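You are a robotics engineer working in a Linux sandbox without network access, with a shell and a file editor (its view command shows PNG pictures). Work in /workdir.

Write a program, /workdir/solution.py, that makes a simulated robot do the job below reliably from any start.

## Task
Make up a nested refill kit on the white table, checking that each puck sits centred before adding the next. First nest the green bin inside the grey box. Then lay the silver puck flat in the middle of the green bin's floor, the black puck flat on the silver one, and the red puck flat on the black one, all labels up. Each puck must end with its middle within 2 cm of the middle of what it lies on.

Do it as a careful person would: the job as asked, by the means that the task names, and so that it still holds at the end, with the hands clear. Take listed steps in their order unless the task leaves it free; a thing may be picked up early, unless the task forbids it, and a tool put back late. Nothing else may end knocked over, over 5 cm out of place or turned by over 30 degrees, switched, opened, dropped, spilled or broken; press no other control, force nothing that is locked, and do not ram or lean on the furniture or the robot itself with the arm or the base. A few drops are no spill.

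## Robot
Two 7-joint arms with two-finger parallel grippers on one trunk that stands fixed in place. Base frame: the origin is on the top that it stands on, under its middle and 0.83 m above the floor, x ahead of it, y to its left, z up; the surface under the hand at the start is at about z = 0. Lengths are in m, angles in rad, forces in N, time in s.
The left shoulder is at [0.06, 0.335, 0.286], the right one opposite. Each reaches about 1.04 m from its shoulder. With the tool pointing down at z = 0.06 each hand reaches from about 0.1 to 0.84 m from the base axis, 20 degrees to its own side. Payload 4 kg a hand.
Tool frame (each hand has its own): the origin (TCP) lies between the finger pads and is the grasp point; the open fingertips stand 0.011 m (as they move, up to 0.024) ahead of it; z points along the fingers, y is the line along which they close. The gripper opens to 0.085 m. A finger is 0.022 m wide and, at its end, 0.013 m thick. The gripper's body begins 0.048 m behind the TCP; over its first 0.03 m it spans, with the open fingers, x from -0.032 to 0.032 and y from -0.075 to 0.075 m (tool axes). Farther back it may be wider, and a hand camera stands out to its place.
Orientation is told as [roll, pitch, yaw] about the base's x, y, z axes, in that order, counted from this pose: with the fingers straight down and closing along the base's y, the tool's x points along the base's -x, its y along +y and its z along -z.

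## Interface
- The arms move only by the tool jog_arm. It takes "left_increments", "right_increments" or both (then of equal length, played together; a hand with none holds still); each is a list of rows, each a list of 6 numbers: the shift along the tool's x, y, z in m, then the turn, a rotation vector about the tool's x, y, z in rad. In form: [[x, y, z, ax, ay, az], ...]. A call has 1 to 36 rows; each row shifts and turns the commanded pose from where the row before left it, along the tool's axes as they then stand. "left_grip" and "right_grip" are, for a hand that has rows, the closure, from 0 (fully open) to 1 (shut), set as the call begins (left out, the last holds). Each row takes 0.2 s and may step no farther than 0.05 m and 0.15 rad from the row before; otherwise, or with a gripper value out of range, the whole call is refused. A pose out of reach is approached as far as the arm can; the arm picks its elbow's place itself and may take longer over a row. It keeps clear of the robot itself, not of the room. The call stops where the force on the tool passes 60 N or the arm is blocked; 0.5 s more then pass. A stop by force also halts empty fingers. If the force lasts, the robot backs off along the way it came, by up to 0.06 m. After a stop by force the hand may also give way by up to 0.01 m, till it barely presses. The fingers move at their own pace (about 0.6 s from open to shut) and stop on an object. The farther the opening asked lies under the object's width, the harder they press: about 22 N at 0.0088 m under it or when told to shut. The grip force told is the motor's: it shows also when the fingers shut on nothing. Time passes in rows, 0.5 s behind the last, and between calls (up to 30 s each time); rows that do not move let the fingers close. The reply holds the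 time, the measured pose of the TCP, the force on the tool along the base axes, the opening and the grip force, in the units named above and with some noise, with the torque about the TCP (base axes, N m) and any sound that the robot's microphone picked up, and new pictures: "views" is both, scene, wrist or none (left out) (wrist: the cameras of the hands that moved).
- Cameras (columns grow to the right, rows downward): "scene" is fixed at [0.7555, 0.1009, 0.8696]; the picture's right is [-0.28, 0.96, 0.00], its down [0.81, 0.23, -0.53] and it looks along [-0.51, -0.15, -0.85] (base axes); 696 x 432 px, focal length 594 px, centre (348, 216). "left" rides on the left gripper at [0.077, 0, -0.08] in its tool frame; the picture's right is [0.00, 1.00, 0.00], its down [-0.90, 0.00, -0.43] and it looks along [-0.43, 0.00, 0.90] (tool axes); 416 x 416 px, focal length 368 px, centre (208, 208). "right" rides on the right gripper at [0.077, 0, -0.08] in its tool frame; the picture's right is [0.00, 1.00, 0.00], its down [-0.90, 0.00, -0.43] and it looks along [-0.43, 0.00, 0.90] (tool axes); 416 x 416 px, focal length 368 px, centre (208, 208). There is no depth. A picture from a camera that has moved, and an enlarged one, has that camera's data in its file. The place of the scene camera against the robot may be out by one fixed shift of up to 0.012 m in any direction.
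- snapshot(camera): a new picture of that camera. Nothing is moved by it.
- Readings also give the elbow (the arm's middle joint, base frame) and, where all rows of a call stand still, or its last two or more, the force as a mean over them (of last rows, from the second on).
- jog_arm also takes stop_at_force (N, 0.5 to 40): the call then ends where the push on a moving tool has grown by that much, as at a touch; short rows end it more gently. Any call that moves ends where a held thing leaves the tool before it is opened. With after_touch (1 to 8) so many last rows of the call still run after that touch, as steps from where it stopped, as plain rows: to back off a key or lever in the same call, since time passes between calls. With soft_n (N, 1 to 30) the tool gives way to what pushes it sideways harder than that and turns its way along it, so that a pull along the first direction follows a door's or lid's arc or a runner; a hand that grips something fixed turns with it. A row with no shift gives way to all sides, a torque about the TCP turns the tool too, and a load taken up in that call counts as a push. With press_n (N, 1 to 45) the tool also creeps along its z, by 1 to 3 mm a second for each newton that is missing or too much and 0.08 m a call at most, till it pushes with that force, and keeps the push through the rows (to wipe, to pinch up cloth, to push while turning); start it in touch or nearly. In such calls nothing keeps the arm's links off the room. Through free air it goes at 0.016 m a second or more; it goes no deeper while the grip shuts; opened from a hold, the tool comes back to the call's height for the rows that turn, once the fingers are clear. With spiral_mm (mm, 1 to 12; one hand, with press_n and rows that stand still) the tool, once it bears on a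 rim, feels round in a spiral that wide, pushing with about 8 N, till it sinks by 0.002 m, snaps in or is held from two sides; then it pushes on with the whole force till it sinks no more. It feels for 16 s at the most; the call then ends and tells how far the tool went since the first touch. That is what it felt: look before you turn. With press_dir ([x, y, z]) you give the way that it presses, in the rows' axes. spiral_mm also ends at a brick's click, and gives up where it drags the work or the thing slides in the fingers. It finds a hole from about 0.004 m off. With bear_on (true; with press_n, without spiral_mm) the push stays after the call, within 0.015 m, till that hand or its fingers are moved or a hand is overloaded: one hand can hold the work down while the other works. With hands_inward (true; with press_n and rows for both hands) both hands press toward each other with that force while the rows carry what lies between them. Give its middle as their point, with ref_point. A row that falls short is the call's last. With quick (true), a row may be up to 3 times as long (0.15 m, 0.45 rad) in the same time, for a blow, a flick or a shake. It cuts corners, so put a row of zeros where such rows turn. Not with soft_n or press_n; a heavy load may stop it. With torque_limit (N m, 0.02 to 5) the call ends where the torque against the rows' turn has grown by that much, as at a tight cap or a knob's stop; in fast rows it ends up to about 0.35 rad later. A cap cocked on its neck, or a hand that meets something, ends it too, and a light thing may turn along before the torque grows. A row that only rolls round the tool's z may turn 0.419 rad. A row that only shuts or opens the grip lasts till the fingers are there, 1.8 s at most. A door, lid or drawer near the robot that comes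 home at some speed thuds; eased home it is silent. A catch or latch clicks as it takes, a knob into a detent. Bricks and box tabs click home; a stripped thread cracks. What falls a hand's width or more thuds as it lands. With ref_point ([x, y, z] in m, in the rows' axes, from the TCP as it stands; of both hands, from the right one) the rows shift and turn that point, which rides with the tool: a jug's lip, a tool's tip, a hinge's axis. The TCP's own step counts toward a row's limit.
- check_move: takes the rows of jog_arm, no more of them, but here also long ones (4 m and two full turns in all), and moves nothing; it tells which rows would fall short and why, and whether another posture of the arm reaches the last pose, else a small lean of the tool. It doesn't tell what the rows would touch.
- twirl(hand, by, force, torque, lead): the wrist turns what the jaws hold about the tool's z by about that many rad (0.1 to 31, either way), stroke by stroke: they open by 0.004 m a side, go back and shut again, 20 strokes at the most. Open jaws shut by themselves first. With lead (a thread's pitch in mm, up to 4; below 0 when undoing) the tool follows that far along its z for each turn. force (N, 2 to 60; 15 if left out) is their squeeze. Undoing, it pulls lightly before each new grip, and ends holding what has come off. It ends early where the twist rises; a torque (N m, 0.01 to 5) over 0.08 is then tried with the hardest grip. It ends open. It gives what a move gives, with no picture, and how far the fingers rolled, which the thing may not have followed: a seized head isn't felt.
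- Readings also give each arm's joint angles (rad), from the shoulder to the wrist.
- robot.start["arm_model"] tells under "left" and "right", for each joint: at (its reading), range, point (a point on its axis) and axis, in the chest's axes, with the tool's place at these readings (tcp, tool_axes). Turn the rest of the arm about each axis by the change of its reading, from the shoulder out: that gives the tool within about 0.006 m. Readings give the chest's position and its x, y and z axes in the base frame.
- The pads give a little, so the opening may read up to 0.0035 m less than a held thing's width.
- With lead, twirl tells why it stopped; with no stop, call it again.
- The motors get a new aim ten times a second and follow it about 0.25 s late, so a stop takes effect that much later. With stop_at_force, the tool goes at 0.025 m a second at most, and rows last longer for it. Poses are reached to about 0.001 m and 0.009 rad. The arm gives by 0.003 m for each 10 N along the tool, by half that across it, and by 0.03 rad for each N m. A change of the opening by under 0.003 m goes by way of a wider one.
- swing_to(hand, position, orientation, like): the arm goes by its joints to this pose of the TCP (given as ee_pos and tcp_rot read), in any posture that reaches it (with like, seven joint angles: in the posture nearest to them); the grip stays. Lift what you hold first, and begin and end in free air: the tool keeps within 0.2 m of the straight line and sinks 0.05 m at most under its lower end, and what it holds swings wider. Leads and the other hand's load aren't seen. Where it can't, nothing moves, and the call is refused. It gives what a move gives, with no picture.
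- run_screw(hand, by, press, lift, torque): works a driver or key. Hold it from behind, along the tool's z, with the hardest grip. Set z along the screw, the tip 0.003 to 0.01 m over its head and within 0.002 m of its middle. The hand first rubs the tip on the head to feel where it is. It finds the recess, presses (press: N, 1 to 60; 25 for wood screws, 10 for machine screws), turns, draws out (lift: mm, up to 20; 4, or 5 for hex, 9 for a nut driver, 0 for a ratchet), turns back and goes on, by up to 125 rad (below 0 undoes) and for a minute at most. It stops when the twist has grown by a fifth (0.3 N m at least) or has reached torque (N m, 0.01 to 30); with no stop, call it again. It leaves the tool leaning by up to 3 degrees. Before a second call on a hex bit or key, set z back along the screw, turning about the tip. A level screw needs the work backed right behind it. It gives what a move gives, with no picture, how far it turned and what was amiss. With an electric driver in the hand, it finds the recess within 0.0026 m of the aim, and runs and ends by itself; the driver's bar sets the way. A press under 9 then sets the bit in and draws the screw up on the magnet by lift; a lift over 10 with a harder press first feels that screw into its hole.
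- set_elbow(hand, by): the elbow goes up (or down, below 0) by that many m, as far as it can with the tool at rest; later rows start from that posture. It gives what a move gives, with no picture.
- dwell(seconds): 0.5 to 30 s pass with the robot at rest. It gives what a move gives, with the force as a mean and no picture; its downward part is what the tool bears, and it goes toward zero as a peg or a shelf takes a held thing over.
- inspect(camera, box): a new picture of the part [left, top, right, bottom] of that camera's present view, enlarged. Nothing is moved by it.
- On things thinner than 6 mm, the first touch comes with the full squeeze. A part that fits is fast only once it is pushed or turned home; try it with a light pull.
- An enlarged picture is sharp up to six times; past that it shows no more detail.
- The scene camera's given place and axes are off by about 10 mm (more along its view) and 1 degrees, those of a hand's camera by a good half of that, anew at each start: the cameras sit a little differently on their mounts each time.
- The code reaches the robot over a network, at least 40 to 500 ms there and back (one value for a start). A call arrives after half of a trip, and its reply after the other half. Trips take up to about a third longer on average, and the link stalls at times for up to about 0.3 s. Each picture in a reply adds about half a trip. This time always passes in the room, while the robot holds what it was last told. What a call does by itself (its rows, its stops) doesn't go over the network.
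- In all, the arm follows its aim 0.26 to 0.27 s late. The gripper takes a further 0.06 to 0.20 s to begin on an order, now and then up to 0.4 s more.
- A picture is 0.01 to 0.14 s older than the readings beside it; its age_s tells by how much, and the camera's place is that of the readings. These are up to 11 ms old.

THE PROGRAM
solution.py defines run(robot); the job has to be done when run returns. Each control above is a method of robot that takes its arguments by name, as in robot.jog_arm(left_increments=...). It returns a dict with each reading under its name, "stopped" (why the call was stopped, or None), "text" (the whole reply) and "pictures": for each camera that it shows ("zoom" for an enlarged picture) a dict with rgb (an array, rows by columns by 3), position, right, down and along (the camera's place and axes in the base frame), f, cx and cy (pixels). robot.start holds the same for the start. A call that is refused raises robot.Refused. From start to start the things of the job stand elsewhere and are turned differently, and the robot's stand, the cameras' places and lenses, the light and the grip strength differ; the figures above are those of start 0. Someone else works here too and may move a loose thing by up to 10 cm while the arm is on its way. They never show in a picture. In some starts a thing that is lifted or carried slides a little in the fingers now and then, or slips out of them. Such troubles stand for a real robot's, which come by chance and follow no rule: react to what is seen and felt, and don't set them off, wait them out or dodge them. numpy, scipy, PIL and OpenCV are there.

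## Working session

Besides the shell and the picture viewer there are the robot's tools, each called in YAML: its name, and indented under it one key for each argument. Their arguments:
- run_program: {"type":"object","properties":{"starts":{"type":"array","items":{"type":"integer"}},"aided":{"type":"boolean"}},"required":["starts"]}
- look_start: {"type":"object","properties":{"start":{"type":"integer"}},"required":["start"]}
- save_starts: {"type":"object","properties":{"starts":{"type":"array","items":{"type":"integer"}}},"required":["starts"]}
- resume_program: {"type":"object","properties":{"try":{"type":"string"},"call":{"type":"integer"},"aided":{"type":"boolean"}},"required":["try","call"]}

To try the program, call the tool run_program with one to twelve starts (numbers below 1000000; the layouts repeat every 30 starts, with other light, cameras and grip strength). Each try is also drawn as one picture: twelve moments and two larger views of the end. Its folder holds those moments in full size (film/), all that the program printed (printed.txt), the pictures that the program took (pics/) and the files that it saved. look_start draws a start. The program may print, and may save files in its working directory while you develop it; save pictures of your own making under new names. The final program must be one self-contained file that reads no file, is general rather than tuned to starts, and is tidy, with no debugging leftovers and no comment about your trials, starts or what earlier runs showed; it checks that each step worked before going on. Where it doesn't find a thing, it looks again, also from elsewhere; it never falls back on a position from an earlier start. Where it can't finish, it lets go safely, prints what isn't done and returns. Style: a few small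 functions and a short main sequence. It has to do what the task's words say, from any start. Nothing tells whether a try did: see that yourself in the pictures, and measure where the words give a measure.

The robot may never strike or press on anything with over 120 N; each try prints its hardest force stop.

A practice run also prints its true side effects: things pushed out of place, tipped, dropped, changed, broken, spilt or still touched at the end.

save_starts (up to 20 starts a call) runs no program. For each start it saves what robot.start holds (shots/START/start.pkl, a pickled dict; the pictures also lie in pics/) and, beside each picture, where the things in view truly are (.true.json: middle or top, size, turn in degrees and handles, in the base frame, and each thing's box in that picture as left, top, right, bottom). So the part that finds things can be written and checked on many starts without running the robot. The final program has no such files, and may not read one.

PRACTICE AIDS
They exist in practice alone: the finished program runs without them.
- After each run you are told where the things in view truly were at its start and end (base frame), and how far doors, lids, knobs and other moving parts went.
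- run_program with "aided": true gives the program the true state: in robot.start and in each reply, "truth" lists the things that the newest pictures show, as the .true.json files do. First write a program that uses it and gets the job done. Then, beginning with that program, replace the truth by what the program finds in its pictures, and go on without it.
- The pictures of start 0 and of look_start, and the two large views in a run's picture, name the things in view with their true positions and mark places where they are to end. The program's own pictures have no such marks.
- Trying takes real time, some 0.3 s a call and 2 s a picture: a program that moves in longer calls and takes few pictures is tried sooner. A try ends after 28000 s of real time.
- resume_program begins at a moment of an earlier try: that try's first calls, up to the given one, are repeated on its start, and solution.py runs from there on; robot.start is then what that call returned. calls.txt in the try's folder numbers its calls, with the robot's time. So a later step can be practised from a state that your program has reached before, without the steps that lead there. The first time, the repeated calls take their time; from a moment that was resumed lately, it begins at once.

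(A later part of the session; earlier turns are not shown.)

```bash
cd /workdir; cat src/e_job.py
```

```text
# ---------------------------------------------------------------- planning

Plan = namedtuple("Plan", "cost arm pick put grasp width")
Load = namedtuple("Load", "arm name grasp origin")
ASLANT = grid(0, 0, 0.25, TURNS, np.radians((0, 16))) @ DOWN @ pose(0.02)  # tool poses for a close look
STEEP = grid(0, 0, 0.3, TURNS, np.radians((16, 24))) @ DOWN @ pose(-0.077, 0, 0.08)  # the camera straight above


class Cell:
    """The robot and what it knows of the table."""

    def __init__(self, robot):
        self.robot, self.eyes = robot, Eyes(robot)
        self.arms = [Arm(robot, "left"), Arm(robot, "right")]
        self.things, self.unsure, self.laid = dict.fromkeys(THINGS, NOWHERE), set(), set()
        self.load, self.tried, self.troubles = None, [], Counter()

    def other(self, arm):
        return self.arms[arm is self.arms[0]]

    def solids(self, arm, without=None):
        """All that this arm has to keep off, with the other arm at rest."""
        other = self.other(arm)
        tool, points, _ = other.forward(other.inverse(lookout_pose(other, other.rest)[None])[0])
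        chain = [other.base[:3, 3], *points[0, [1, 3, 5]], tool[0, :3, 3]]
        links = [rod(*link) for link in zip(chain, chain[1:], (0.07, 0.08, 0.08, 0.11))]
        things = [solid for name in THINGS if name != without for solid in solids_of(name, self.things[name])]
        return MAST + links + things

    def look(self, arm, names, least_move=0.0, merits=None):
        """Take a picture (with no arm, by the scene camera) and note the things whose sightings beat the merits."""
        view, merits = self.eyes.view(arm, self.load), {} if merits is None else merits
        for name in names:
            frame, merit = find(view, self.things, name, name in self.unsure)
            if merit > merits.get(name, 1):
                merits[name], known = merit, self.things[name]
                if not expected(frame, known) or gap(frame, known) >= least_move:
                    self.note(name, frame)
        return merits

    def note(self, name, frame):
        """Keep a thing's pose; where the bin has moved, the pucks in it have gone along."""
        before = self.things[name]
        if name == "bin" and gap(before, frame) >= CLEAR_MOVE:
            for puck in PUCKS:
                if puck in self.laid and gap(self.things[puck], before) < 0.05:
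                    self.things[puck] = frame @ np.linalg.inv(before) @ self.things[puck]
        self.things[name] = frame
        self.unsure.discard(name)

    def doubt(self, name, why):
        self.unsure.add(name)
        return Trouble(f"the {name} {why}")


def attempt(action, cell, *arguments):
    """Run an action; tells whether it went without trouble."""
    try:
        action(cell, *arguments)
    except (Trouble, cell.robot.Refused) as trouble:
        print("Trouble:", trouble)
        cell.troubles[str(trouble)] += 1
        return False
    return True


def lookout_pose(arm, bearing):
    """High and close to the shoulder, the camera looking out."""
    return arm.base @ pose(yaw=bearing) @ pose(0.17, 0, HIGH + 0.03, 0.4 * arm.side) @ DOWN


def hovering(name, tool):
    return raised(tool, HANDLING[name].hover - tool[2, 3])


def puck_grasps(*pitches):
    """Tool poses on a flat puck, leaning about the closing line, the fingertips just off the ground."""
    pitches = np.radians(pitches)
    lean = np.abs(pitches)
    pinch = 0.003 + 0.002 * np.sin(lean)
    into = (PUCK_H / 2 + pinch - 0.0035 - 0.011 * np.sin(lean)) / np.cos(lean)
    return pose(z=pinch, pitch=pitches) @ pose(z=tip_reach(2 * PUCK_R) - np.maximum(into, 0.002)) @ DOWN


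def bin_grasps():
    """Tool poses on the bin's back wall and side walls."""
    walls = [(0.059, 0, np.pi / 2, 0.024), (0.004, 0.0498, 0, 0.012), (0.004, -0.0498, 0, 0.012)]
    return np.array([pose(x, y, BIN_H - 0.008, yaw + flip, pitch) @ pose(z=tip_reach(0.008) + 0.008 - depth) @ DOWN
                     for (x, y, yaw, depth), flip, pitch in product(walls, (0, np.pi), np.radians(LEANS))])


def reach_costs(cell, arm, name, tools, width):
    """Joint angles at these tool poses, and what speaks against each: little room, clutter, lean, turn, failure."""
    joints, cost = column_cost(arm, tools, width, cell.solids(arm, name), HANDLING[name].hover)
    balls = hand_balls(width)
    centres = place(tools, balls[:, :3])
    cost += 3 * np.max(cell.eyes.clutter_near(centres, 0.005) * (centres[..., 2] - balls[:, 3] < 0.036), -1)
    cost += 1.8 * np.arccos(np.clip(-tools[..., 2, 2], -1, 1)) ** 2 + 0.08 * np.abs(joints - arm.joints).max(-1)
    return joints, cost + sum(2.0 * (unlike(tools, tool) < 0.03) for tool in cell.tried)


def way(cell, arm, start, goal, name=None, grasp=None):
    """A path for the open hand, or for the hand that holds the named thing with this grasp."""
    balls = np.r_[hand_balls(HANDLING[name].release), load_balls(name, grasp)] if name else hand_balls(OPEN)
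    return route(arm, start, goal, balls, cell.solids(arm, name))


def best_plan(cell, name, grasps, goals, arms):
    """The cheapest choice of arm, grasp and goal for carrying the thing, or None."""
    frame, plans, puts = cell.things[name], [], goals[:, None] @ grasps
    picks = (frame @ pose(yaw=TURNS if name in PUCKS and label_up(frame) else [0]))[:, None] @ grasps
    thinner = (2 * PUCK_R - PUCK_H) * np.abs(grasps[0, 2, 1])  # where the fingers close on a puck's faces
    for arm in arms if len(goals) else ():
        put_joints, put_cost = reach_costs(cell, arm, name, puts, HANDLING[name].release)
        for narrower, width in enumerate(HANDLING[name].openings - thinner):
            joints, cost = reach_costs(cell, arm, name, picks, width)
            cost += 0.4 * narrower + 6 * np.abs(grasps[:, 1, 3])
            total = cost[:, None] + put_cost + 0.08 * np.abs(joints[:, None] - put_joints).max(-1)
            for index in np.argsort(total, axis=None)[:5]:
                start, goal, grasp = np.unravel_index(index, total.shape)
                plans.append(Plan(total.flat[index], arm, picks[start, grasp], puts[goal, grasp], grasps[grasp], width))
    for plan in sorted((plan for plan in plans if plan.cost < np.inf), key=lambda plan: plan.cost):
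        above = hovering(name, plan.pick)
        if way(cell, plan.arm, above, hovering(name, plan.put), name, plan.grasp) is not None and (
                lined_up(plan.arm.aim, above) or way(cell, plan.arm, plan.arm.aim, above) is not None):
            return plan
    return None


def goals_of(cell, name):
    """The poses in which the thing lies as asked."""
    under = cell.things[BASES[name]]
    if name == "bin":
        return under @ grid(0, 0, BOX_FLOOR, (np.pi / 2, -np.pi / 2), 0)
    if name == "silver":
        return under @ grid(-STACK_SHIFT, 0, BIN_FLOOR + PUCK_H / 2, TURNS, 0)
    return raised(grid(*under[:3, 3], heading(cell.things["bin"]) + TURNS, 0), PUCK_H)


def free_spots(cell, name):
    """A few bare places near the thing, within easy reach of the arm that serves the box."""
    def score(some):
        return 2 - gap(some, cell.things[name]) - 30 * cell.eyes.clutter_near(some[:, :3, 3], reach / 3)

    spots = grid(np.arange(0.12, 0.56, 0.02), np.arange(-0.45, 0.75, 0.02), 0.0, 0, 0)
    box, reach = cell.things["box"], 0.09 if name == "bin" else 0.06
    server = min(cell.arms, key=lambda arm: abs(gap(arm.base, box) - 0.42))
    room = np.min([distance(solid, spots[:, :3, 3] + (0, 0, 0.01)) for solid in cell.solids(server, name)], 0)
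    spots = spots[(room > reach) & (np.abs(gap(spots, server.base) - 0.45) < 0.16) & (gap(spots, box) > 0.15)]
    return peaks(score, spots, 8, 0.05)


def moves_for(cell, name):
    """Ways to bring the thing on, the most direct first: grasps, and stopovers (None for where it belongs)."""
    def stopovers(z, pitch):
        return (spots[:, None] @ grid(0, 0, z, TURNS[::2], pitch)).reshape(-1, 4, 4)

    spots, flat = free_spots(cell, name), puck_grasps(*LEANS)
    if name == "bin":
        return [(bin_grasps(), None), (bin_grasps(), stopovers(0, 0))]
    if label_up(cell.things[name]) > 0:
        return [(flat, None), (flat, stopovers(PUCK_H / 2, 0))]
    on_edge, tipping = stopovers(PUCK_R, np.pi / 2), puck_grasps(-40)  # a puck is turned over by two quarter turns
    if len(on_edge):
        costs = [reach_costs(cell, arm, name, on_edge @ tipping, HANDLING[name].openings[0])[1] for arm in cell.arms]
        on_edge = on_edge[np.min(costs, 0) < 2.5]
    if label_up(cell.things[name]) < 0:
        return [(DOWN @ puck_grasps(50), on_edge), (DOWN @ flat, stopovers(PUCK_H / 2, np.pi))]
    by_faces, by_rim = (pose(pitch=-np.pi / 2) @ grid(0, 0, z, (yaw, yaw + np.pi), 0)[:, None] @ flat
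                        for z, yaw in ((0.006, np.pi / 2), (0, 0)))
    return [(tipping, stopovers(PUCK_H / 2, 0)), (np.concatenate(by_faces), on_edge), (np.concatenate(by_rim), on_edge)]


def sits(cell, name):
    """Whether the thing was set down and then seen to lie centred on what it belongs on."""
    if name not in cell.laid or cell.unsure & {name, BASES[name]}:
        return False
    frame, under = cell.things[name], cell.things[BASES[name]]
    if name == "bin":
        return inside(frame, under, (-0.04, -0.055))
    goal = goals_of(cell, name)[0]
    lies_flat = label_up(frame) > 0 and abs((frame - goal)[2, 3]) < 0.01
    return lies_flat and gap(frame, goal) < 0.011 and gap(frame, under) < 0.016


def in_box(cell, names):
    """Those of the things that are in the box or were lost near it, the highest first."""
    box = cell.things["box"]
    names = [name for name in names if inside(cell.things[name], box, 0.1 * (name in cell.unsure))]
    return sorted(names, key=lambda name: -cell.things[name][2, 3])


def in_bin(cell, name):
    return name not in cell.unsure and gap(cell.things[name], cell.things["bin"]) < IN_BIN


def undone(cell):
    """The things from the first one on that does not sit."""
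    return list(dropwhile(lambda name: sits(cell, name), BASES))


# ---------------------------------------------------------------- moving and searching

def lined_up(a, b):
    return gap(a, b) < 0.015 and np.abs(step(a, b)[3:]).max() < 0.25


def travel(cell, arm, goal):
    if lined_up(arm.aim, goal):
        arm.move(goal)
        return
    path = way(cell, arm, arm.aim, goal, *(cell.load[1:3] if cell.load else ()))
    if path is None:
        raise Trouble(f"there is no clear way for the {arm.name} hand")
    arm.jog(paced(path))
    arm.lift_elbow()


def go_to_lookout(cell, arm, bearing=None):
    goal = lookout_pose(arm, arm.rest if bearing is None else bearing)
    if arm.aim[2, 3] < HIGH - 0.01:
        x, y = (arm.aim - arm.base)[:2, 3]
        travel(cell, arm, raised(lookout_pose(arm, np.clip(np.arctan2(y, x), *arm.bearings)), -0.02))
    if np.abs(step(arm.aim, goal)).max() > 0.01:
        arm.swing(goal)


def withdraw(cell):
    for arm in cell.arms:
        go_to_lookout(cell, arm)


def survey(cell):
    """Raise both hands, look over the whole table and keep the best sighting of each thing."""
    (left, right), merits = cell.arms, {}
    for arm in cell.arms:
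        arm.jog(line(arm.aim, raised(arm.aim, HIGH + 0.01 - arm.aim[2, 3])), HANDLING["red"].openings[0])
    for arm, bearing in ((right, 0.7), (right, None), (left, -0.6), (left, 0.2), (left, None)):
        go_to_lookout(cell, arm, bearing)
        cell.look(arm, THINGS, merits=merits)


def cheapest(cell, tools, costs):
    """The arm and the tool pose of the least of these costs; the other arm gets out of the way."""
    arm = cell.arms[np.min(costs, 1).argmin()]
    go_to_lookout(cell, cell.other(arm))
    return arm, tools[np.min(costs, 0).argmin()]


def look_closely(cell, name, frame, viewpoints):
    """Look for the thing from one of these tool poses over this place."""
    tools = pose(*frame[:2, 3]) @ viewpoints
    costs = [reach_costs(cell, arm, "bin", tools, OPEN)[1] + gap(arm.aim, frame) for arm in cell.arms]
    if np.min(costs) < np.inf:
        arm, tool = cheapest(cell, tools, costs)
        travel(cell, arm, tool)
        cell.look(arm, [name] if name in PUCKS else ("box", "bin"))


def far_cameras(cell, near):
    """Go from lookout to lookout, the nearest first, and yield the arm that is there; at last None, for the scene."""
    lookouts = [(arm, bearing) for arm in cell.arms for bearing in np.linspace(*arm.bearings, 6)]
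    for arm, bearing in sorted(lookouts, key=lambda lookout: gap(lookout_pose(*lookout) @ pose(-0.17), near)):
        go_to_lookout(cell, cell.other(arm))
        go_to_lookout(cell, arm, bearing)
        yield arm
    withdraw(cell)
    yield None


def seen_from_afar(cell, arm, name):
    """Whether this camera shows the thing, and a close look bears that out."""
    last = cell.things[name]
    if cell.look(arm, [name]):
        cell.unsure.add(name)
        attempt(look_closely, cell, name, cell.things[name], ASLANT)
    if name in cell.unsure:
        cell.things[name] = last
    return name not in cell.unsure


def search(cell, name):
    """Look where the thing was, into the bin, and then over the whole table. Tells whether it was found."""
    last = cell.things[name]
    look_closely(cell, name, last, ASLANT)
    if name in PUCKS and name in cell.unsure:
        look_closely(cell, name, cell.things["bin"], STEEP)
    return name not in cell.unsure or any(seen_from_afar(cell, arm, name) for arm in far_cameras(cell, last))


# ---------------------------------------------------------------- picking and placing

def has_moved(cell, arm, name, by=CLEAR_MOVE):
    """Look from a poor place: only a clear move of the thing is noted."""
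    before = cell.things[name]
    cell.look(arm, [name], by)
    return cell.things[name] is not before


def approach(cell, arm, name, tool, aim, landmark):
    """Come down over the pose that aim() gives from its own look, till the landmark stays where it was seen."""
    for _ in range(5):
        travel(cell, arm, hovering(name, tool))
        tool = aim()
        if lined_up(hovering(name, tool), arm.aim):
            arm.move(raised(tool, LOW))
            if not landmark or not has_moved(cell, arm, landmark):
                return tool
    raise Trouble(f"the {arm.name} hand could not line up")


def holding(cell):
    low, high = HANDLING[cell.load.name].held
    return low < cell.load.arm.width < high


def check_hold(cell):
    if not holding(cell):
        raise Trouble(f"the {cell.load.name} is not in the fingers")


def pick(cell, name, plan, replan):
    def aim():
        nonlocal plan
        if not cell.look(arm, [name]):
            cell.tried.append(plan.pick)
            raise cell.doubt(name, "is not where it was")
        plan = replan([arm]) if label_up(cell.things[name]) == side_up else None
        if not plan:
            raise Trouble(f"the {name} cannot be taken as planned")
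        if abs(arm.width - plan.width) > 0.004:
            arm.grip(plan.width)
        return plan.pick

    arm, side_up = plan.arm, label_up(cell.things[name])
    tool = approach(cell, arm, name, plan.pick, aim, name)
    cell.tried.append(tool)
    if arm.move(tool, touch=TOUCH):
        if arm.at[2, 3] > tool[2, 3] + 0.006:
            raise cell.doubt(name, "is not clear for the fingers")
        arm.move(raised(arm.at, 0.002))
    if name == "bin" and has_moved(cell, arm, name):
        raise Trouble("the bin was moved")
    cell.load = Load(arm, name, plan.grasp, tool)
    cell.unsure.add(name)
    cell.laid.discard(name)
    arm.grip(0)
    check_hold(cell)
    arm.move(hovering(name, tool), stride=0.02)


def check_base(cell, arm, name):
    """With the thing in hand, see where its base is now, and that all that was laid before still sits."""
    if name == "bin":
        has_moved(cell, arm, "box", 0.02)
    elif "bin" not in cell.look(arm, sorted({"bin", BASES[name]}), 0 if name == "silver" else CLEAR_MOVE):
        raise cell.doubt("bin", "is not where it was")
    elif undone(cell)[0] != name:
        raise cell.doubt(undone(cell)[0], "no longer sits")


def set_down(cell, stopovers):
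    """Lower the load where it belongs, or on one of the stopovers, till it bears there, and let go."""
    def best_tool():
        check_hold(cell)
        tools = (goals_of(cell, name) if stopovers is None else stopovers) @ grasp
        cost = reach_costs(cell, arm, name, tools, HANDLING[name].release)[1]
        if cost.min() == np.inf:
            raise Trouble(f"there is no room to set the {name} down")
        return tools[cost.argmin()]

    def aim():
        if stopovers is None:
            check_base(cell, arm, name)
        return best_tool()

    arm, name, grasp, _ = cell.load
    tool = approach(cell, arm, name, best_tool(), aim, "bin" if name in PUCKS and stopovers is None else None)
    if not arm.move(raised(tool, -0.009), touch=TOUCH) or arm.at[2, 3] > tool[2, 3] + HANDLING[name].sag:
        cell.tried.append(tool)
        raise cell.doubt(BASES[name], f"did not take the {name} at the right height")
    release(cell, tool)


def release(cell, tool):
    arm, name, grasp, _ = cell.load
    cell.things[name], cell.load = tool @ np.linalg.inv(grasp), None
    cell.laid.add(name)
    arm.grip(HANDLING[name].release)
    arm.move(hovering(name, arm.aim))
    cell.look(arm, [name])


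def transfer(cell, name, aside=False):
    """Carry the thing to where it belongs, or else to a stopover on its way there. Tells whether a hand could."""
    def plan_for(arms):
        return best_plan(cell, name, grasps, goals_of(cell, name) if stopovers is None else stopovers, arms)

    for grasps, stopovers in moves_for(cell, name):
        plan = None if aside and stopovers is None else plan_for(cell.arms)
        if plan:
            go_to_lookout(cell, cell.other(plan.arm))
            pick(cell, name, plan, plan_for)
            set_down(cell, stopovers)
            cell.tried.clear()
            if name == "bin":
                cell.unsure.add("box")  # the bin may have nudged it
            return True
    return False


def stroke(frame, goal):
    """The level shift of fingertips that draw a puck toward the goal, and where from its middle they touch it."""
    shift = (goal - frame)[:2, 3]
    shift *= 0.06 / max(np.linalg.norm(shift), 0.06)
    across, along = shift @ frame[:2, 1:3]
    if label_up(frame):
        return shift, (*np.clip(shift, -0.006, 0.006), PUCK_H / 2)
    if abs(across) > min(abs(along), 0.006):  # on its edge it rolls, half as far as the fingers go
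        shift = np.clip(2 * across, -0.026, 0.026) * frame[:2, 1]
        return shift, (*-shift / 4, PUCK_R)
    return along * frame[:2, 2], (*np.clip(along, -0.006, 0.006) * frame[:2, 2], PUCK_R)


def drag(cell, name, goals):
    """Press the shut fingertips on a puck and draw it toward the nearest goal."""
    frame = cell.things[name]
    shift, touch = stroke(frame, min(goals, key=lambda goal: gap(goal, frame), default=frame))
    leans = LEANS if label_up(frame) else [0]
    tips = pose(pitch=np.radians(leans)) @ pose(-0.009 * np.sign(leans), 0, tip_reach(0)) @ DOWN
    tools = (grid(*frame[:3, 3] + touch, TURNS, 0)[:, None] @ tips).reshape(-1, 4, 4)
    costs = [reach_costs(cell, arm, name, np.array([tools, pose(*shift) @ tools]), 0)[1].sum(0) for arm in cell.arms]
    if np.min(costs) < np.inf and np.linalg.norm(shift) > 0.004:
        arm, tool = cheapest(cell, tools, costs)
        travel(cell, arm, hovering(name, tool))
        arm.jog(line(arm.aim, raised(tool, LOW)), 0)
        cell.unsure |= {name, "bin"}
        if arm.move(raised(tool, -0.009), touch=TOUCH) and arm.at[2, 3] < tool[2, 3] + 0.008:
            arm.rub(shift, RUB)
            cell.things[name] = pose(*shift) @ frame
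        arm.move(hovering(name, arm.aim))
        arm.grip(HANDLING[name].openings[0])


def unpack(cell, name):
    """If this is a puck in the box, lay aside another thing from there, the bin last. Tells whether that was done."""
    if name not in in_box(cell, PUCKS):
        return False
    others = [puck for puck in in_box(cell, PUCKS) if puck != name]
    if not others and not in_bin(cell, name):
        others = in_box(cell, ["bin"])
    return any(transfer(cell, other, aside=True) for other in others)


def make_room(cell, name):
    """Drag a puck that no hand can take into the open; in the bin, one to the stack's place, others to corners."""
    if not in_bin(cell, name):
        drag(cell, name, [cell.things["box"]] if in_box(cell, [name]) else free_spots(cell, name))
        return
    spot = goals_of(cell, "silver")[0]
    corners = cell.things["bin"] @ grid((-0.03, 0.032), (-0.027, 0.027), 0, 0, 0)
    first, *others = sorted(in_box(cell, PUCKS) or [name], key=lambda puck: max(gap(cell.things[puck], spot), 0.02))
    for puck in others:
        if gap(cell.things[puck], cell.things[first]) > PUCK_R:
            drag(cell, puck, corners)
    drag(cell, first, [spot])


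def put_back(cell):
    """Lower the load where it was taken, or where it is if that way is barred, and let go."""
    arm, name, _, origin = cell.load
    if not attempt(travel, cell, arm, hovering(name, origin)):
        attempt(travel, cell, arm, hovering(name, origin))
    tool = raised(arm.aim, (origin - arm.aim)[2, 3])
    arm.move(raised(tool, -0.06), touch=TOUCH)
    release(cell, tool)


def free_hands(cell):
    """After trouble: put back what is still held, and raise the open hands."""
    cell.robot.dwell(seconds=1.0)
    if cell.load:
        arm, name, _, origin = cell.load
        arm.grip(0)
        if holding(cell):
            put_back(cell)
        else:
            cell.load = None
            cell.things[name] = pose(*(arm.at - origin)[:2, 3]) @ cell.things[name]  # it fell under the hand
            arm.grip(HANDLING[name].release)
    for arm in cell.arms:
        if arm.aim[2, 3] < HANDLING["bin"].hover:
            arm.move(hovering("bin", arm.aim))


# ---------------------------------------------------------------- the job

def find_again(cell, name):
    if not (search(cell, name) or unpack(cell, name)):
        raise cell.doubt(name, "cannot be found")


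def bring_on(cell, name, aside=False):
    if not (transfer(cell, name, aside) or unpack(cell, name)):
        if name in PUCKS:
            make_room(cell, name)
        raise cell.doubt(name, "was out of the fingers' reach")


def next_step(cell):
    """Bring the first thing that does not sit one step on; a puck that lies in the box too early is laid aside."""
    name = undone(cell)[0]
    strays = in_box(cell, [puck for puck in PUCKS if puck in undone(cell)])
    missing = [needed for needed in (BASES[name], name, *strays) if needed in cell.unsure]
    if missing:
        find_again(cell, missing[0])
    elif set(strays) - {name}:
        bring_on(cell, strays[0], aside=True)
    else:
        bring_on(cell, name)


def report(cell):
    for name, base in BASES.items():
        if name in undone(cell):
            print(f"NOT DONE: the {name} does not sit on the {base}.")
        else:
            off = gap(cell.things[name], cell.things[base])
            print(f"The {name} sits on the {base}, {1000 * off:.0f} mm off its middle.")


def run(robot):
    cell = Cell(robot)
    fine = any(attempt(survey, cell) for _ in range(3))
    cell.unsure = {name for name in BASES if cell.things[name] is NOWHERE} | {"box"}  # the box needs a close look
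    for _ in range(MOST_STEPS):
        if undone(cell) and max(cell.troubles.values(), default=0) < PATIENCE:
            fine = attempt(next_step if fine else free_hands, cell)
    if not fine:
        attempt(free_hands, cell)
    attempt(withdraw, cell)
    report(cell)
```

```bash
cd /workdir; ls runs/028_start198/pics | tail -6; ls runs/028_start192/pics; cat dev/mock.py; cat dev/z_debug.py; ls dev
```

```text
115_right.json
115_right.png
117_right.json
117_right.png
121_right.json
121_right.png
000_left.json
000_left.png
000_right.json
000_right.png
000_scene.json
000_scene.png
004_right.json
004_right.png
007_right.json
007_right.png
010_left.json
010_left.png
013_left.json
013_left.png
016_left.json
016_left.png
020_right.json
020_right.png
023_right.json
023_right.png
"""Kinematic stand-in for the robot, for checking the planner offline."""
import sys,pickle,json,time,types,io,contextlib,traceback
SRC=''.join(open('/workdir/src/'+f).read() for f in ('a_base.py','b_arm.py','c_clear.py','d_see.py','d_find.py','e_job.py'))
exec(compile(SRC,'sol','exec'))
class Eyes(Eyes):
    def view(s,arm,load):
        m=s.robot; P=table_points(MAP_STEP).copy(); P[...,2]=0.01; m.t+=0.4
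        sol=MAST[:1]+[e for _,e in m.extra]+[q for k,g in m.obj.items() for q in solids_of(k,g)]
        s.clutter=1.0*(np.min([distance(q,P) for q in sol],0)<0.005)
        return m
def find(m,things,name,lost=False):
    if name not in m.obj: return Sighting(None,0)
    f=m.obj[name].copy()
    if name in PUCKS and not label_up(f): f=pose(*f[:3,3],np.arctan2(f[1,2],f[0,2]),np.pi/2)
    return Sighting(f,2)
_pick=pick
def pick(cell,name,plan,replan):
    print('plan',name,plan.arm.name,'cost','%.1f'%plan.cost,'w',plan.width,'pitch','%.0f'%np.degrees(np.arcsin(plan.pick[2,0]))); _pick(cell,name,plan,replan)
class Mock:
    class Refused(Exception): pass
    def __init__(s,n,seed=None):
        s.start=pickle.load(open(f'/workdir/shots/{n}/start.pkl','rb')); s.t=0; s.obj={}; s.held=None; s.minroom=(9,''); s.rng=np.random.default_rng([n,seed or 0])
        t=json.load(open(f'/workdir/shots/{n}/pics/000_scene.true.json'))['things']
        for c in('left','right'):
            for x in json.load(open(f'/workdir/shots/{n}/pics/000_{c}.true.json'))['things']:
                if x['name']!='puck' and not any(y['name']==x['name'] for y in t): t.append(x)
        for nm,p in zip(PUCKS,[x for x in t if x['name']=='puck']): s.obj[nm]=pose(*p['centre'][:2],PUCK_H/2)
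        s.extra=[]
        for x in t:
            p=x.get('centre',x.get('top')); a=np.radians(x.get('yaw',0))
            if x['name']=='parts bin': s.obj['bin']=pose(*p[:2],0,a)
            elif x['name'] in('parts box','spare box'): s.obj['box']=pose(*p[:2],0,a)
            elif x['name']=='ring binder': s.obj['binder']=pose(*p[:2],0,a+np.pi/2)
            elif x['name']!='puck' and len(x.get('size',[]))==3: s.extra.append((x['name'],Solid(pose(*p,a),np.array(x['size'])/2,0)))
        if seed is not None:
            nm=s.rng.choice(['bin','box',*PUCKS]); rad={'bin':.08,'box':.12}
            for _ in range(200):
                a=s.rng.uniform(0,6.3); d=s.rng.uniform(.04,.1); f=pose(d*np.cos(a),d*np.sin(a))@s.obj[nm]@pose(yaw=s.rng.uniform(-.3,.3))
                pts=place(f,np.array([[x,y,0.] for x in np.linspace(-1,1,5) for y in np.linspace(-1,1,5)])*{'bin':(.065,.052,0),'box':(.07,.1,0)}.get(nm,(.016,.016,0))); pts[:,2]=0.012
                sol=MAST[:1]+[rod((.06,y,0),(.06,y,.2),.05) for y in(-.33,.33)]+[e for _,e in s.extra]+[q for k,g in s.obj.items() if k!=nm for q in solids_of(k,g)]
                if min(distance(q,pts).min() for q in sol)>0.02 and pts[:,0].min()>-0.03 and (nm=='box' or gap(f,s.obj['box'])>0.09) and (nm=='bin' or gap(f,s.obj['bin'])>0.07): s.obj[nm]=f; s.moved=nm; break
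        if len(sys.argv)>3 and sys.argv[3] in('down','edge'):
            k=PUCKS[(n+(seed or 0))%3]; s.obj[k]=pose(*s.obj[k][:2,3],*((PUCK_H/2,0,np.pi) if sys.argv[3]=='down' else (PUCK_R,s.rng.uniform(0,6.3),np.pi/2)))
        s.arm={h:Arm(s,h) for h in('left','right')}
        s.start['truth']=s.truth()
    def truth(s):
        o=[]
        for k in('bin','box',*PUCKS,'binder'):
            if k not in s.obj: continue
            f=s.obj[k]; o.append(dict(name={'bin':'parts bin','box':'parts box','binder':'ring binder'}.get(k,'puck'),centre=list(f[:3,3]),yaw=np.degrees(heading(f))-90*(k=='binder'),tilt=0,foot_top_z=[f[2,3]-PUCK_H/2*(k in PUCKS),0]))
        return o
    def reply(s,stopped=None):
        r=dict(stopped=stopped,t=s.t,truth=s.truth())
        for h,a in s.arm.items():
            T=a.forward(a.joints[None])[0][0]
            r[h+'_ee_pos']=T[:3,3]; r[h+'_tcp_rot']=Rotation.from_matrix((T@DOWN)[:3,:3]).as_euler('xyz'); r[h+'_joint angles']=a.joints.copy(); r[h+'_width']=a.width
        return r
    def check(s,a,what):
        T,P,_=a.forward(a.joints[None]); b=hand_balls(max(a.width,0.003))
        if s.held and s.held[0] is a: s.obj[s.held[1]]=T[0]@s.held[2]
        pts=place(T[0],b[:,:3]); rad=b[:,3]
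        sh=np.linspace(0,1,6)[:,None]; lk=np.r_[P[0,3]+sh*(P[0,5]-P[0,3]),P[0,3]+sh*(P[0,1]-P[0,3])]
        pts=np.r_[pts,lk]; rad=np.r_[rad,np.full(12,0.045)]
        for k,q in [('mast',m) for m in MAST]+s.extra+[('binder',q) for q in (solids_of('binder',s.obj['binder']) if 'binder' in s.obj else [])]:
            r=(distance(q,pts)-rad).min()
            if r<s.minroom[0]: s.minroom=(round(float(r),3),f'{k} {a.name} {what} t={s.t:.0f}')
    def servo(s,a,goal,null=0):
        for i in range(8):
            T,P,A=a.forward(a.joints[None]); T,P,A=T[0],P[0],A[0]
            e=np.r_[goal[:3,3]-T[:3,3],Rotation.from_matrix(goal[:3,:3]@T[:3,:3].T).as_rotvec()]
            if np.abs(e).max()<2e-4: break
            J=np.c_[np.cross(A,T[:3,3]-P),A].T
            for _ in range(2):
                dq=J.T@np.linalg.solve(J@J.T+1e-5*np.eye(6),e); q=a.joints+dq
                bad=(q<a.limits[:,0])|(q>a.limits[:,1])
                if not bad.any(): break
                J[:,bad]=0
            a.joints=np.clip(a.joints+dq/max(1,np.abs(dq).max()/.2),*a.limits.T)
    def support(s,k):
        f=s.obj[k]; z=0
        if gap(f,s.obj['box'])<0.06: z=BOX_FLOOR
        if k in PUCKS:
            if gap(f,s.obj['bin'])<0.04: z=s.obj['bin'][2,3]+BIN_FLOOR
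            for o in PUCKS:
                if o!=k and gap(f,s.obj[o])<0.02: z=max(z,s.obj[o][2,3]+PUCK_H/2)
            z+=PUCK_H/2 if label_up(f) else PUCK_R
        return z
    def jog_arm(s,stop_at_force=None,**kw):
        h='left' if 'left_increments' in kw else 'right'; a=s.arm[h]; s.t+=0.9
        if h+'_grip' in kw:
            w=OPEN*(1-kw[h+'_grip']); s.t+=0.6
            if w<0.001:
                if not s.held:
                    k=min((k for k in BASES),key=lambda k:np.linalg.norm(s.obj[k][:3,3]+(0,0,0.06*(k=='bin'))-a.aim[:3,3]-0.015*a.aim[:3,2])-0.055*(k=='bin'))
                    s.held=(a,k,np.linalg.inv(a.aim)@s.obj[k])
                a.width=0.011 if s.held[1]=='bin' else 0.038
            else:
                a.width=w
                if s.held and s.held[0] is a: k=s.held[1]; s.held=None; s.obj[k][2,3]=s.support(k)
        for r in kw[h+'_increments']:
            r=np.array(r); assert np.linalg.norm(r[:3])<=0.05 and np.linalg.norm(r[3:])<=0.15
            D=pose(*r[:3]); D[:3,:3]=Rotation.from_rotvec(r[3:]).as_matrix(); a.aim=a.aim@D
            s.t+=max(0.2,np.linalg.norm(r[:3])/0.025 if stop_at_force else 0)
            hit=0
            if s.held and s.held[0] is a:
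                s.obj[s.held[1]]=a.aim@s.held[2]; hit=s.support(s.held[1])-s.obj[s.held[1]][2,3]
                if hit>0.002: a.aim=raised(a.aim,hit)
            s.servo(a,a.aim); s.check(a,'jog')
            if hit>0.002: return s.reply('as much as was asked')
        return s.reply()
    def swing_to(s,hand,position,orientation,like):
        a=s.arm[hand]; q0=a.joints; g=pose(*position); g[:3,:3]=Rotation.from_euler('xyz',orientation).as_matrix()@DOWN[:3,:3]
        s.t+=1+2.6*np.abs(like-q0).max()
        for u in np.linspace(0,1,20): a.joints=q0+u*(np.array(like)-q0); s.check(a,'swing')
        a.aim=g; return s.reply()
    def set_elbow(s,hand,by):
        a=s.arm[hand]; a.joints=a.inverse(a.aim[None])[0][0]; s.t+=2; return s.reply()
    def snapshot(s,camera): s.t+=0.4; return s.reply()
    def dwell(s,seconds): s.t+=seconds; return s.reply()
def one(arg):
    n,seed=arg; t=time.time(); m=Mock(n,seed); buf=io.StringIO()
    with contextlib.redirect_stdout(buf):
        try: run(m)
        except Exception: print('CRASH',traceback.format_exc()[-700:])
    L=buf.getvalue().splitlines()
    brief=' '.join(f"{l.split()[1]}:{l.split()[2][0]}/{l.split()[4]}/p{l.split()[8]}" for l in L if l.startswith('plan'))
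    bad=[l for l in L if l.startswith('Trouble')]
    ok=L and L[-1].startswith('The red sits')
    return f"{n:2d} {seed} {getattr(m,'moved','')} {'ok' if ok else 'FAIL'} T={m.t:.0f} cpu={time.time()-t:.0f} {m.minroom} {brief} {sorted(set(bad)) or ''}"+('\n'+'\n'.join(L) if 'v' in sys.argv or any('CRASH' in l for l in L) else '')
if __name__=='__main__':
    from multiprocessing import Pool
    jobs=[(n,sd) for sd in eval(sys.argv[2]) for n in eval(sys.argv[1])]
    with Pool(2) as p:
        for r in p.imap(one,jobs): print(r,flush=True)


# ================================================================ development only
import pickle as _pickle
from itertools import combinations as _comb
_S = dict(n=-1, cell=None, out={})
_P = print
def print(*a):
    with open('log.txt', 'a') as f: _P(*a, file=f)
    if str(a[0]).startswith(('Trouble:', 'NOT')): _P(' '.join(map(str, a))[:70])

def _truth(truth, cell):
    th = cell.things; out = {}; held = cell.load.name if cell.load else None
    pk = [x for x in truth if x['name'] == 'puck']
    if len(pk) == 3: names = PUCKS
    else:
        last = _S.setdefault('last', {})
        where = {n: (cell.load.arm.at if n == held else last.get(n, pose(9, 9))) for n in PUCKS}
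        names = min(_comb(PUCKS, len(pk)), key=lambda c: sum(min(0.15, np.linalg.norm(where[n][:3, 3] - p['centre']), np.linalg.norm(th.get(n, pose(9))[:3, 3] - p['centre'])) for n, p in zip(c, pk)))
    for n, p in zip(names, pk): out[n] = pose(*p['centre'][:2], np.mean(p['foot_top_z'])); out[n + '_tilt'] = p['tilt']
    for x in truth:
        if x['name'] == 'parts bin': out['bin'] = pose(*x['centre'][:2], x['foot_top_z'][0], np.radians(x['yaw'])); out['bin_tilt'] = x['tilt']
        if x['name'] == 'parts box': out['box'] = pose(*x['centre'][:2], 0, np.radians(x['yaw']))
        if x['name'] == 'spare box': out['box'] = pose(*x['top'][:2], 0, np.radians(x['yaw']))
        if x['name'] == 'ring binder': out['binder'] = pose(*x['centre'][:2], 0, np.radians(x['yaw'] + 90))
    _S.setdefault('last', {}).update(out)
    return out

class _Robot:
    def __init__(s, r): s.r = r; s.start = r.start; s.Refused = r.Refused; s.calls = 0
    def __getattr__(s, k):
        def call(**kw):
            s.calls += 1; reply = getattr(s.r, k)(**kw); cell = _S['cell']; _S['t'] = reply.get('t') or _S.get('t')
            if k == 'snapshot':
                _S['n'] += 1; _S['out'] = _truth(reply['truth'], cell) if 'truth' in reply else {}; load = cell.load
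                _S['dump'] = dict(cam=kw['camera'], pic=reply['pictures'][kw['camera']], truth=reply.get('truth'), known=dict(cell.things), out=_S['out'], held=load.name if load else None, grasp=load.grasp if load else None, arms=[(a.at, a.joints, a.width) for a in cell.arms], shifts=dict(cell.eyes.shifts), call=s.calls)
                _pickle.dump(_S['dump'], open(f"v{_S['n']:03d}.pkl", 'wb'))
            return reply
        return call

_Cell, _find, _run, _pick, _release = Cell, find, run, pick, release
class Cell(_Cell):
    def __init__(s, robot):
        super().__init__(robot); _S['cell'] = s
        if 'truth' in robot.start: _truth(robot.start['truth'], s)

def find(view, things, name, lost=False):
    f, m = _find(view, things, name, lost); t = _S['out'].get(name); n = _S['n']
    if n > 4 or m > 1:
        txt = f"  v{n} z{view.frame[2, 3]:.2f} {name} m{m:.1f}" + (f" at {np.round(f[:3, 3], 3)} up{label_up(f)}" if f is not None else '')
        if t is not None and f is not None:
            e = (f - t)[:3, 3] * 1000
            txt += f" err {np.round(e)} tilt {_S['out'].get(name + '_tilt')}" + (' BAD' if m > 1 and np.linalg.norm(e) > (20 if view.frame[2, 3] > 0.45 else 8) else ' MISS' if m <= 1 else '')
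        elif m > 1 and _S['out']: txt += ' GHOST'
        print(txt)
    return Sighting(f, m)

def pick(cell, name, plan, replan):
    print(f"plan {name} {plan.arm.name} cost {plan.cost:.1f} w {plan.width} pitch {np.degrees(np.arcsin(plan.pick[2, 0])):.0f} to {np.round(plan.put[:3, 3], 3)} t={_S.get('t')} call {cell.robot.calls}")
    _pick(cell, name, plan, replan)

def release(cell, tool):
    print('release', cell.load.name, np.round(step(tool, cell.load.arm.at)[:3] * 1000), cell.load.arm.width)
    _release(cell, tool)

def run(robot):
    _run(_Robot(robot)); print('T', _S.get('t'))

_drag0, _rub = drag, Arm.rub
def drag(cell, name, goals):
    print(f"drag {name} up{label_up(cell.things[name])} in bin {np.round((np.linalg.inv(cell.things['bin']) @ cell.things[name])[:3, 3], 3)} call {cell.robot.calls}")
    _drag0(cell, name, goals)
def _rub2(s, shift, force):
    a = s.at; _rub(s, shift, force); print('  rub', np.round(shift, 3), 'went', np.round((s.at - a)[:3, 3], 3))
Arm.rub = _rub2
binfit.py
cal.pkl
cal.py
calpads.py
chk181.png
chk181b.png
crop2.py
crop3.py
crops.py
dbg.py
grid.py
kin0.py
lay.py
lib0.py
m.png
mast.py
mkresume.py
mock.py
mock_a.txt
mock_b.txt
mock_c.txt
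mock_d.txt
mont.py
ortho.py
pads.pkl
pk.pkl
sheet.py
sheet0.png
sheet1.png
sheet2.png
sheet3.png
sheet4.png
show.py
src_before_tidy
t1.py
t10.py
t11.py
t12.py
t13.py
t14.py
t15.py
t2.py
t20.pkl
t20.py
t21.py
t22.py
t23.py
t24.py
t25.py
t26.pkl
t26.py
t27.py
t28.pkl
t28.py
t29.py
t3.py
t30.py
t30_old.py
t31.py
t32.py
t33.py
t34.py
t35.py
t36.py
t37.py
t38.py
t4.py
t40.pkl
t40.py
t41.py
t42.py
t43.py
t44.py
t45.py
t46.pkl
t46.py
t47.py
t48.py
t49.py
t5.py
t6.py
t7.py
t8.py
t9.py
t_plan.py
tidy1.py
tidy2.py
tidy3.py
tidy4.py
tidy5.py
tidy6.py
tidy7.py
tidy8.py
tidy9.py
tv.py
vlib.py
vlib_old.py
z_bindrop.py
z_cfg.py
z_debug.py
z_drop.py
z_flip.py
z_res170.py
z_res173.py
```

```bash
cd /workdir; cat src/d_see.py
```

```text
# ---------------------------------------------------------------- shapes

def ring(radius, z, count=20):
    angles = 2 * np.pi * np.arange(count) / count
    return np.c_[radius * np.cos(angles), radius * np.sin(angles), np.full(count, z)]


def disc(radius):
    """Points on a puck's labelled face, up to this far from its middle."""
    points = block(*[np.linspace(-0.015, 0.015, 13)] * 2, [PUCK_H / 2])
    return points[np.hypot(points[:, 0], points[:, 1]) < radius]


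def rounded(x, y, z):
    return np.r_[block((-x, x), (0.005 - y, y - 0.005), [z]), block((0.005 - x, x - 0.005), (-y, y), [z])]


def bin_parts():
    """The corners of the bin's body, its two side walls and its back lip."""
    side = ((-0.052, 0), (0.0554, 0), (0.0554, BIN_H), (-0.065, 0.036), (-0.051, BIN_H))
    spans = ((side[:4], (-0.051, 0.051)), (side, (0.048, 0.051)), (side, (-0.048, -0.051)))
    parts = [np.array([(x, y, z) for x, z in profile for y in ys]) for profile, ys in spans]
    return parts + [block((0.055, 0.065), (-0.047, 0.047), (0.057, 0.0705))]


def finger_parts(width):
    """Convex parts that cover the fingers with some margin."""
    tip, half = tip_reach(width), width / 2
    sizes = ((0.0125, half - 0.0015, half + 0.009, -0.001, 0.04), (0.01, half, half + 0.016, 0.008, 0.04),
             (0.014, half, half + 0.04, 0.038, 0.06), (0.02, 0, half + 0.01, 0.055, 0.06))
    return [block((-x, x), (s * inner, s * outer), (tip - front, tip - back))
            for s in (-1, 1) for x, inner, outer, front, back in sizes]


Edges = namedtuple("Edges", "points tangents faces lengths")


def edges_of(corners, spacing=0.02):
    """Short pieces of a convex part's edges, each with the two faces that meet in it."""
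    hull, pieces = ConvexHull(corners), []
    for face, corner in product(range(len(hull.simplices)), range(3)):
        faces = hull.equations[[face, hull.neighbors[face, corner]], :3]
        if face < hull.neighbors[face, corner] and faces[0] @ faces[1] < 0.999:
            a, b = hull.points[np.delete(hull.simplices[face], corner)]
            length, tangent = np.linalg.norm(b - a), np.cross(*faces)
            count = int(length / spacing) + 1
            pieces += [(a + (b - a) * (i + 0.5) / count, tangent / np.linalg.norm(tangent), faces, length / count)
                       for i in range(count)]
    return Edges(*(np.array(column, np.float32) for column in zip(*pieces)))


def pad_edges(width):
    """The edges of the finger pads near their tips."""
    tip = tip_reach(width) - 0.0015
    pads = [block((-0.011, 0.011), (s * width / 2, s * (width / 2 + 0.0075)), (tip - 0.037, tip)) for s in (-1, 1)]
    edges = Edges(*map(np.concatenate, zip(*(edges_of(pad, 0.005) for pad in pads))))
    return Edges(*(column[edges.points[:, 2] > tip - 0.02] for column in edges))


BIN_PARTS = bin_parts()
BINDER_PARTS = [block((-0.1425, 0.1425), (-0.039, 0.039), (0, 0.318))]
PUCK_CORNERS = np.r_[ring(PUCK_R, PUCK_H / 2), ring(PUCK_R, -PUCK_H / 2)]
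PUCK_EDGES = edges_of(PUCK_CORNERS)
BOX_EDGES = edges_of(np.r_[rounded(0.065, 0.0955, 0), rounded(0.07, 0.1, 0.06)])
FACE = disc(0.0165)


# ---------------------------------------------------------------- pictures

def table_points(spacing):
    return np.stack(np.meshgrid(np.arange(-0.1, 0.76, spacing), np.arange(-0.75, 1.1, spacing), 0), -1)[:, :, 0]


class View:
    """A picture, white-balanced, and its camera."""

    def __init__(self, picture):
        rgb = cv2.GaussianBlur(picture["rgb"].astype(np.float32), (0, 0), 0.7)
        pale = rgb[rgb.min(2) > np.maximum(0.7 * rgb.max(2), 90)]
        white = np.median(pale, 0) if len(pale) > 5000 else np.ones(3, np.float32)
        self.rgb = rgb * white.mean() / white
        self.colour, self.shade = np.log(self.rgb + 25), np.log(self.rgb.mean(2) + 25)
        self.table_shade = np.percentile(self.shade, 80)
        self.frame = pose(*picture["position"])
        self.frame[:3, :3] = np.transpose([picture[axis] for axis in ("right", "down", "along")])
        self.focus, self.centre = np.float32(picture["f"]), np.float32([picture["cx"], picture["cy"]]) - 0.5
        self.scale = self.focus / max(self.frame[2, 3] - 0.02, 0.1)  # pixels per m on the table
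        self.paper = cv2.GaussianBlur(self.rgb.min(2), (0, 0), np.sqrt(max((0.0014 * self.scale) ** 2 - 1, 0.01)))
        self.hidden = np.zeros(self.shade.shape, bool)

    def pixels(self, frames, points):
        seen = place(np.float32(np.linalg.inv(self.frame) @ frames), np.float32(points))
        return self.centre + self.focus * seen[..., :2] / np.maximum(seen[..., 2:], 0.005)

    def sample(self, image, frames, points, border=cv2.BORDER_CONSTANT):
        """The image's values at these points of each frame; NaN outside of the picture."""
        pixels = self.pixels(frames, points)
        return cv2.remap(np.float32(image), pixels, None, cv2.INTER_LINEAR, None, border, (np.nan,) * 4)

    def silhouettes(self, frames, parts, margin=0):
        """For each frame, a mask of the pixels that these convex parts cover."""
        for corners in zip(*(np.int32(16 * (self.pixels(frames, part) + margin)) for part in parts)):
            mask = np.zeros(np.add(self.shade.shape, 2 * margin), np.uint8)
            for part in corners:
                cv2.fillConvexPoly(mask, cv2.convexHull(part), 1, shift=4)
            yield mask

    def mask(self, frame, parts, margin=0):
        return next(self.silhouettes(frame[None], parts, margin)) > 0

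    def square(self, size):
        """A kernel that is about this wide on the table."""
        return np.ones((int(size * self.scale),) * 2)

    def tint(self, channel, least):
        """From 0 to 1, how clearly each pixel is red, green or blue."""
        own, rest = self.rgb[..., channel], np.delete(self.rgb, channel, 2).max(2)
        return np.clip(((own - rest) / (own + 20) - least) / 0.1, 0, 1)

    def cluttered(self):
        """The pixels that show something else than the bare table."""
        sharp = cv2.morphologyEx(self.colour, cv2.MORPH_GRADIENT, np.ones((3, 3))).max(2) > 0.15
        return sharp | (np.ptp(self.colour, axis=2) > 0.3) | (self.shade < max(self.table_shade - 0.8, 4.5))

    def places(self, z, spacing, wanted):
        """Poses at this height over the table that show where the mask is set."""
        points = table_points(spacing)
        return pose(*points[self.sample(wanted, pose(z=z)[None], points) > 0][:, :2].T, z)


# ---------------------------------------------------------------- fitting

def slides(size):
    return grid((0, -size, size), (0, -size, size), 0, 0, 0)


def shifts(size):
    return grid(*[(0, -size, size)] * 3, 0, 0)


def swivels(size):
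    return np.concatenate([pose(pivot, yaw=[-14 * size, 14 * size]) @ pose(-pivot) for pivot in (-0.14, 0, 0.14)])


def level_moves(size):
    return np.concatenate([slides(size), swivels(size)])


def edge_moves(size):
    """Level moves in the frame of a puck that stands on its edge."""
    moves = np.concatenate([slides(size), pose(yaw=[-60 * size, 60 * size])])
    return pose(pitch=-np.pi / 2) @ moves @ pose(pitch=np.pi / 2)


def climb(score, frames, size, moves, finest=0.0003):
    """Improve each of the poses by ever smaller moves. Gives the poses, the best first, and their scores."""
    frames, values = frames.copy(), np.zeros(len(frames))
    while size > finest:
        moving = np.arange(len(frames))
        for _ in range(8):
            if len(moving):
                tried = frames[moving, None] @ moves(size)
                scores = score(tried.reshape(-1, 4, 4), size).reshape(len(moving), -1)
                frames[moving], values[moving] = tried[np.arange(len(moving)), scores.argmax(1)], scores.max(1)
                moving = moving[scores.argmax(1) > 0]
        size /= 2
    return frames[np.argsort(-values)], -np.sort(-values)


def in_parts(function, frames):
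    """The function's values for any number of poses."""
    parts = (frames[first:first + 1000] for first in range(0, len(frames), 1000))
    return np.concatenate([np.zeros(0), *map(function, parts)])


def peaks(function, frames, count, apart):
    """The poses with the highest values above 0 that do not lie close together."""
    chosen, values = [], np.nan_to_num(in_parts(function, frames))
    while len(chosen) < count and values.max(initial=0) > 0:
        chosen.append(frames[values.argmax()])
        values = np.where(unlike(frames, chosen[-1]) < apart, 0, values)
    return np.reshape(chosen, (-1, 4, 4))


def darker(across):
    """Rules for an edge. They are given the image at so many steps outward of it."""
    return 1.3 * np.tanh(np.maximum(across(1) - across(-1), 0) / 0.3) - 0.3


def different(across):
    return 1.5 * np.tanh(np.abs(across(1) - across(-1)).max(-1) / 0.1) - 0.5


def crisp(across):
    inner, middle, outer = np.abs(np.diff([across(steps) for steps in (-3.5, -1.2, 1.2, 3.5)], axis=0)).max(-1)
    return np.tanh((middle - np.maximum(inner, outer)) / 0.06)


def bare_outside(across):
    return 1 - np.maximum(across(2), across(3))


def match(view, image, edges, rule, frames, reach):
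    """For each pose of a part: the length of its outline that the image bears out, that is in view, and in all."""
    rays = edges.points - np.float32(np.linalg.inv(frames) @ view.frame[:, 3])[:, None, :3]
    front = [np.sum(rays * edges.faces[:, face], -1) < 0 for face in (0, 1)]
    side = np.float32(front[1]) - front[0]
    if rule in (different, crisp):  # sharp edges count also where they are not part of the outline
        side += front[0] & front[1] & (np.sum(edges.faces[:, 0] * edges.faces[:, 1], 1) < 0.5)
    across = np.cross(edges.tangents, rays)
    span, depth = np.linalg.norm(across, axis=-1), np.linalg.norm(rays, axis=-1)
    outward = across * (side * np.maximum(reach, 1.2 * depth / view.focus) / (span + 1e-9))[..., None]
    agreement = rule(lambda steps: view.sample(image, frames, edges.points + steps * outward))
    lengths = np.abs(side) * edges.lengths * span / depth
    return np.nansum(lengths * agreement, 1), np.sum(lengths * np.isfinite(agreement), 1), lengths.sum(1)


def edge_share(view, edges, frames, reach, rule=different, image=None):
    """The share of a part's edges for which the rule holds, by default that they show as a change of colour."""
    found, _, whole = match(view, view.colour if image is None else image, edges, rule, frames, reach)
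    return found / whole


def camera_shift(sightings):
    """How far a hand's camera sits off its told place, along the tool's axes, by where its pictures show the pads."""
    def score(frames, reach=0.0015):
        return np.mean([edge_share(view, pads, tool @ frames, reach) for view, tool, pads in sightings], 0)

    seeds = peaks(score, grid(*[np.linspace(-0.021, 0.021, 15)] * 3, 0, 0), 20, 0.001)
    frames, values = climb(score, seeds, 0.0016, shifts)
    return -frames[0, :3, 3] if values.max(initial=0) > 0.6 else np.zeros(3)
```

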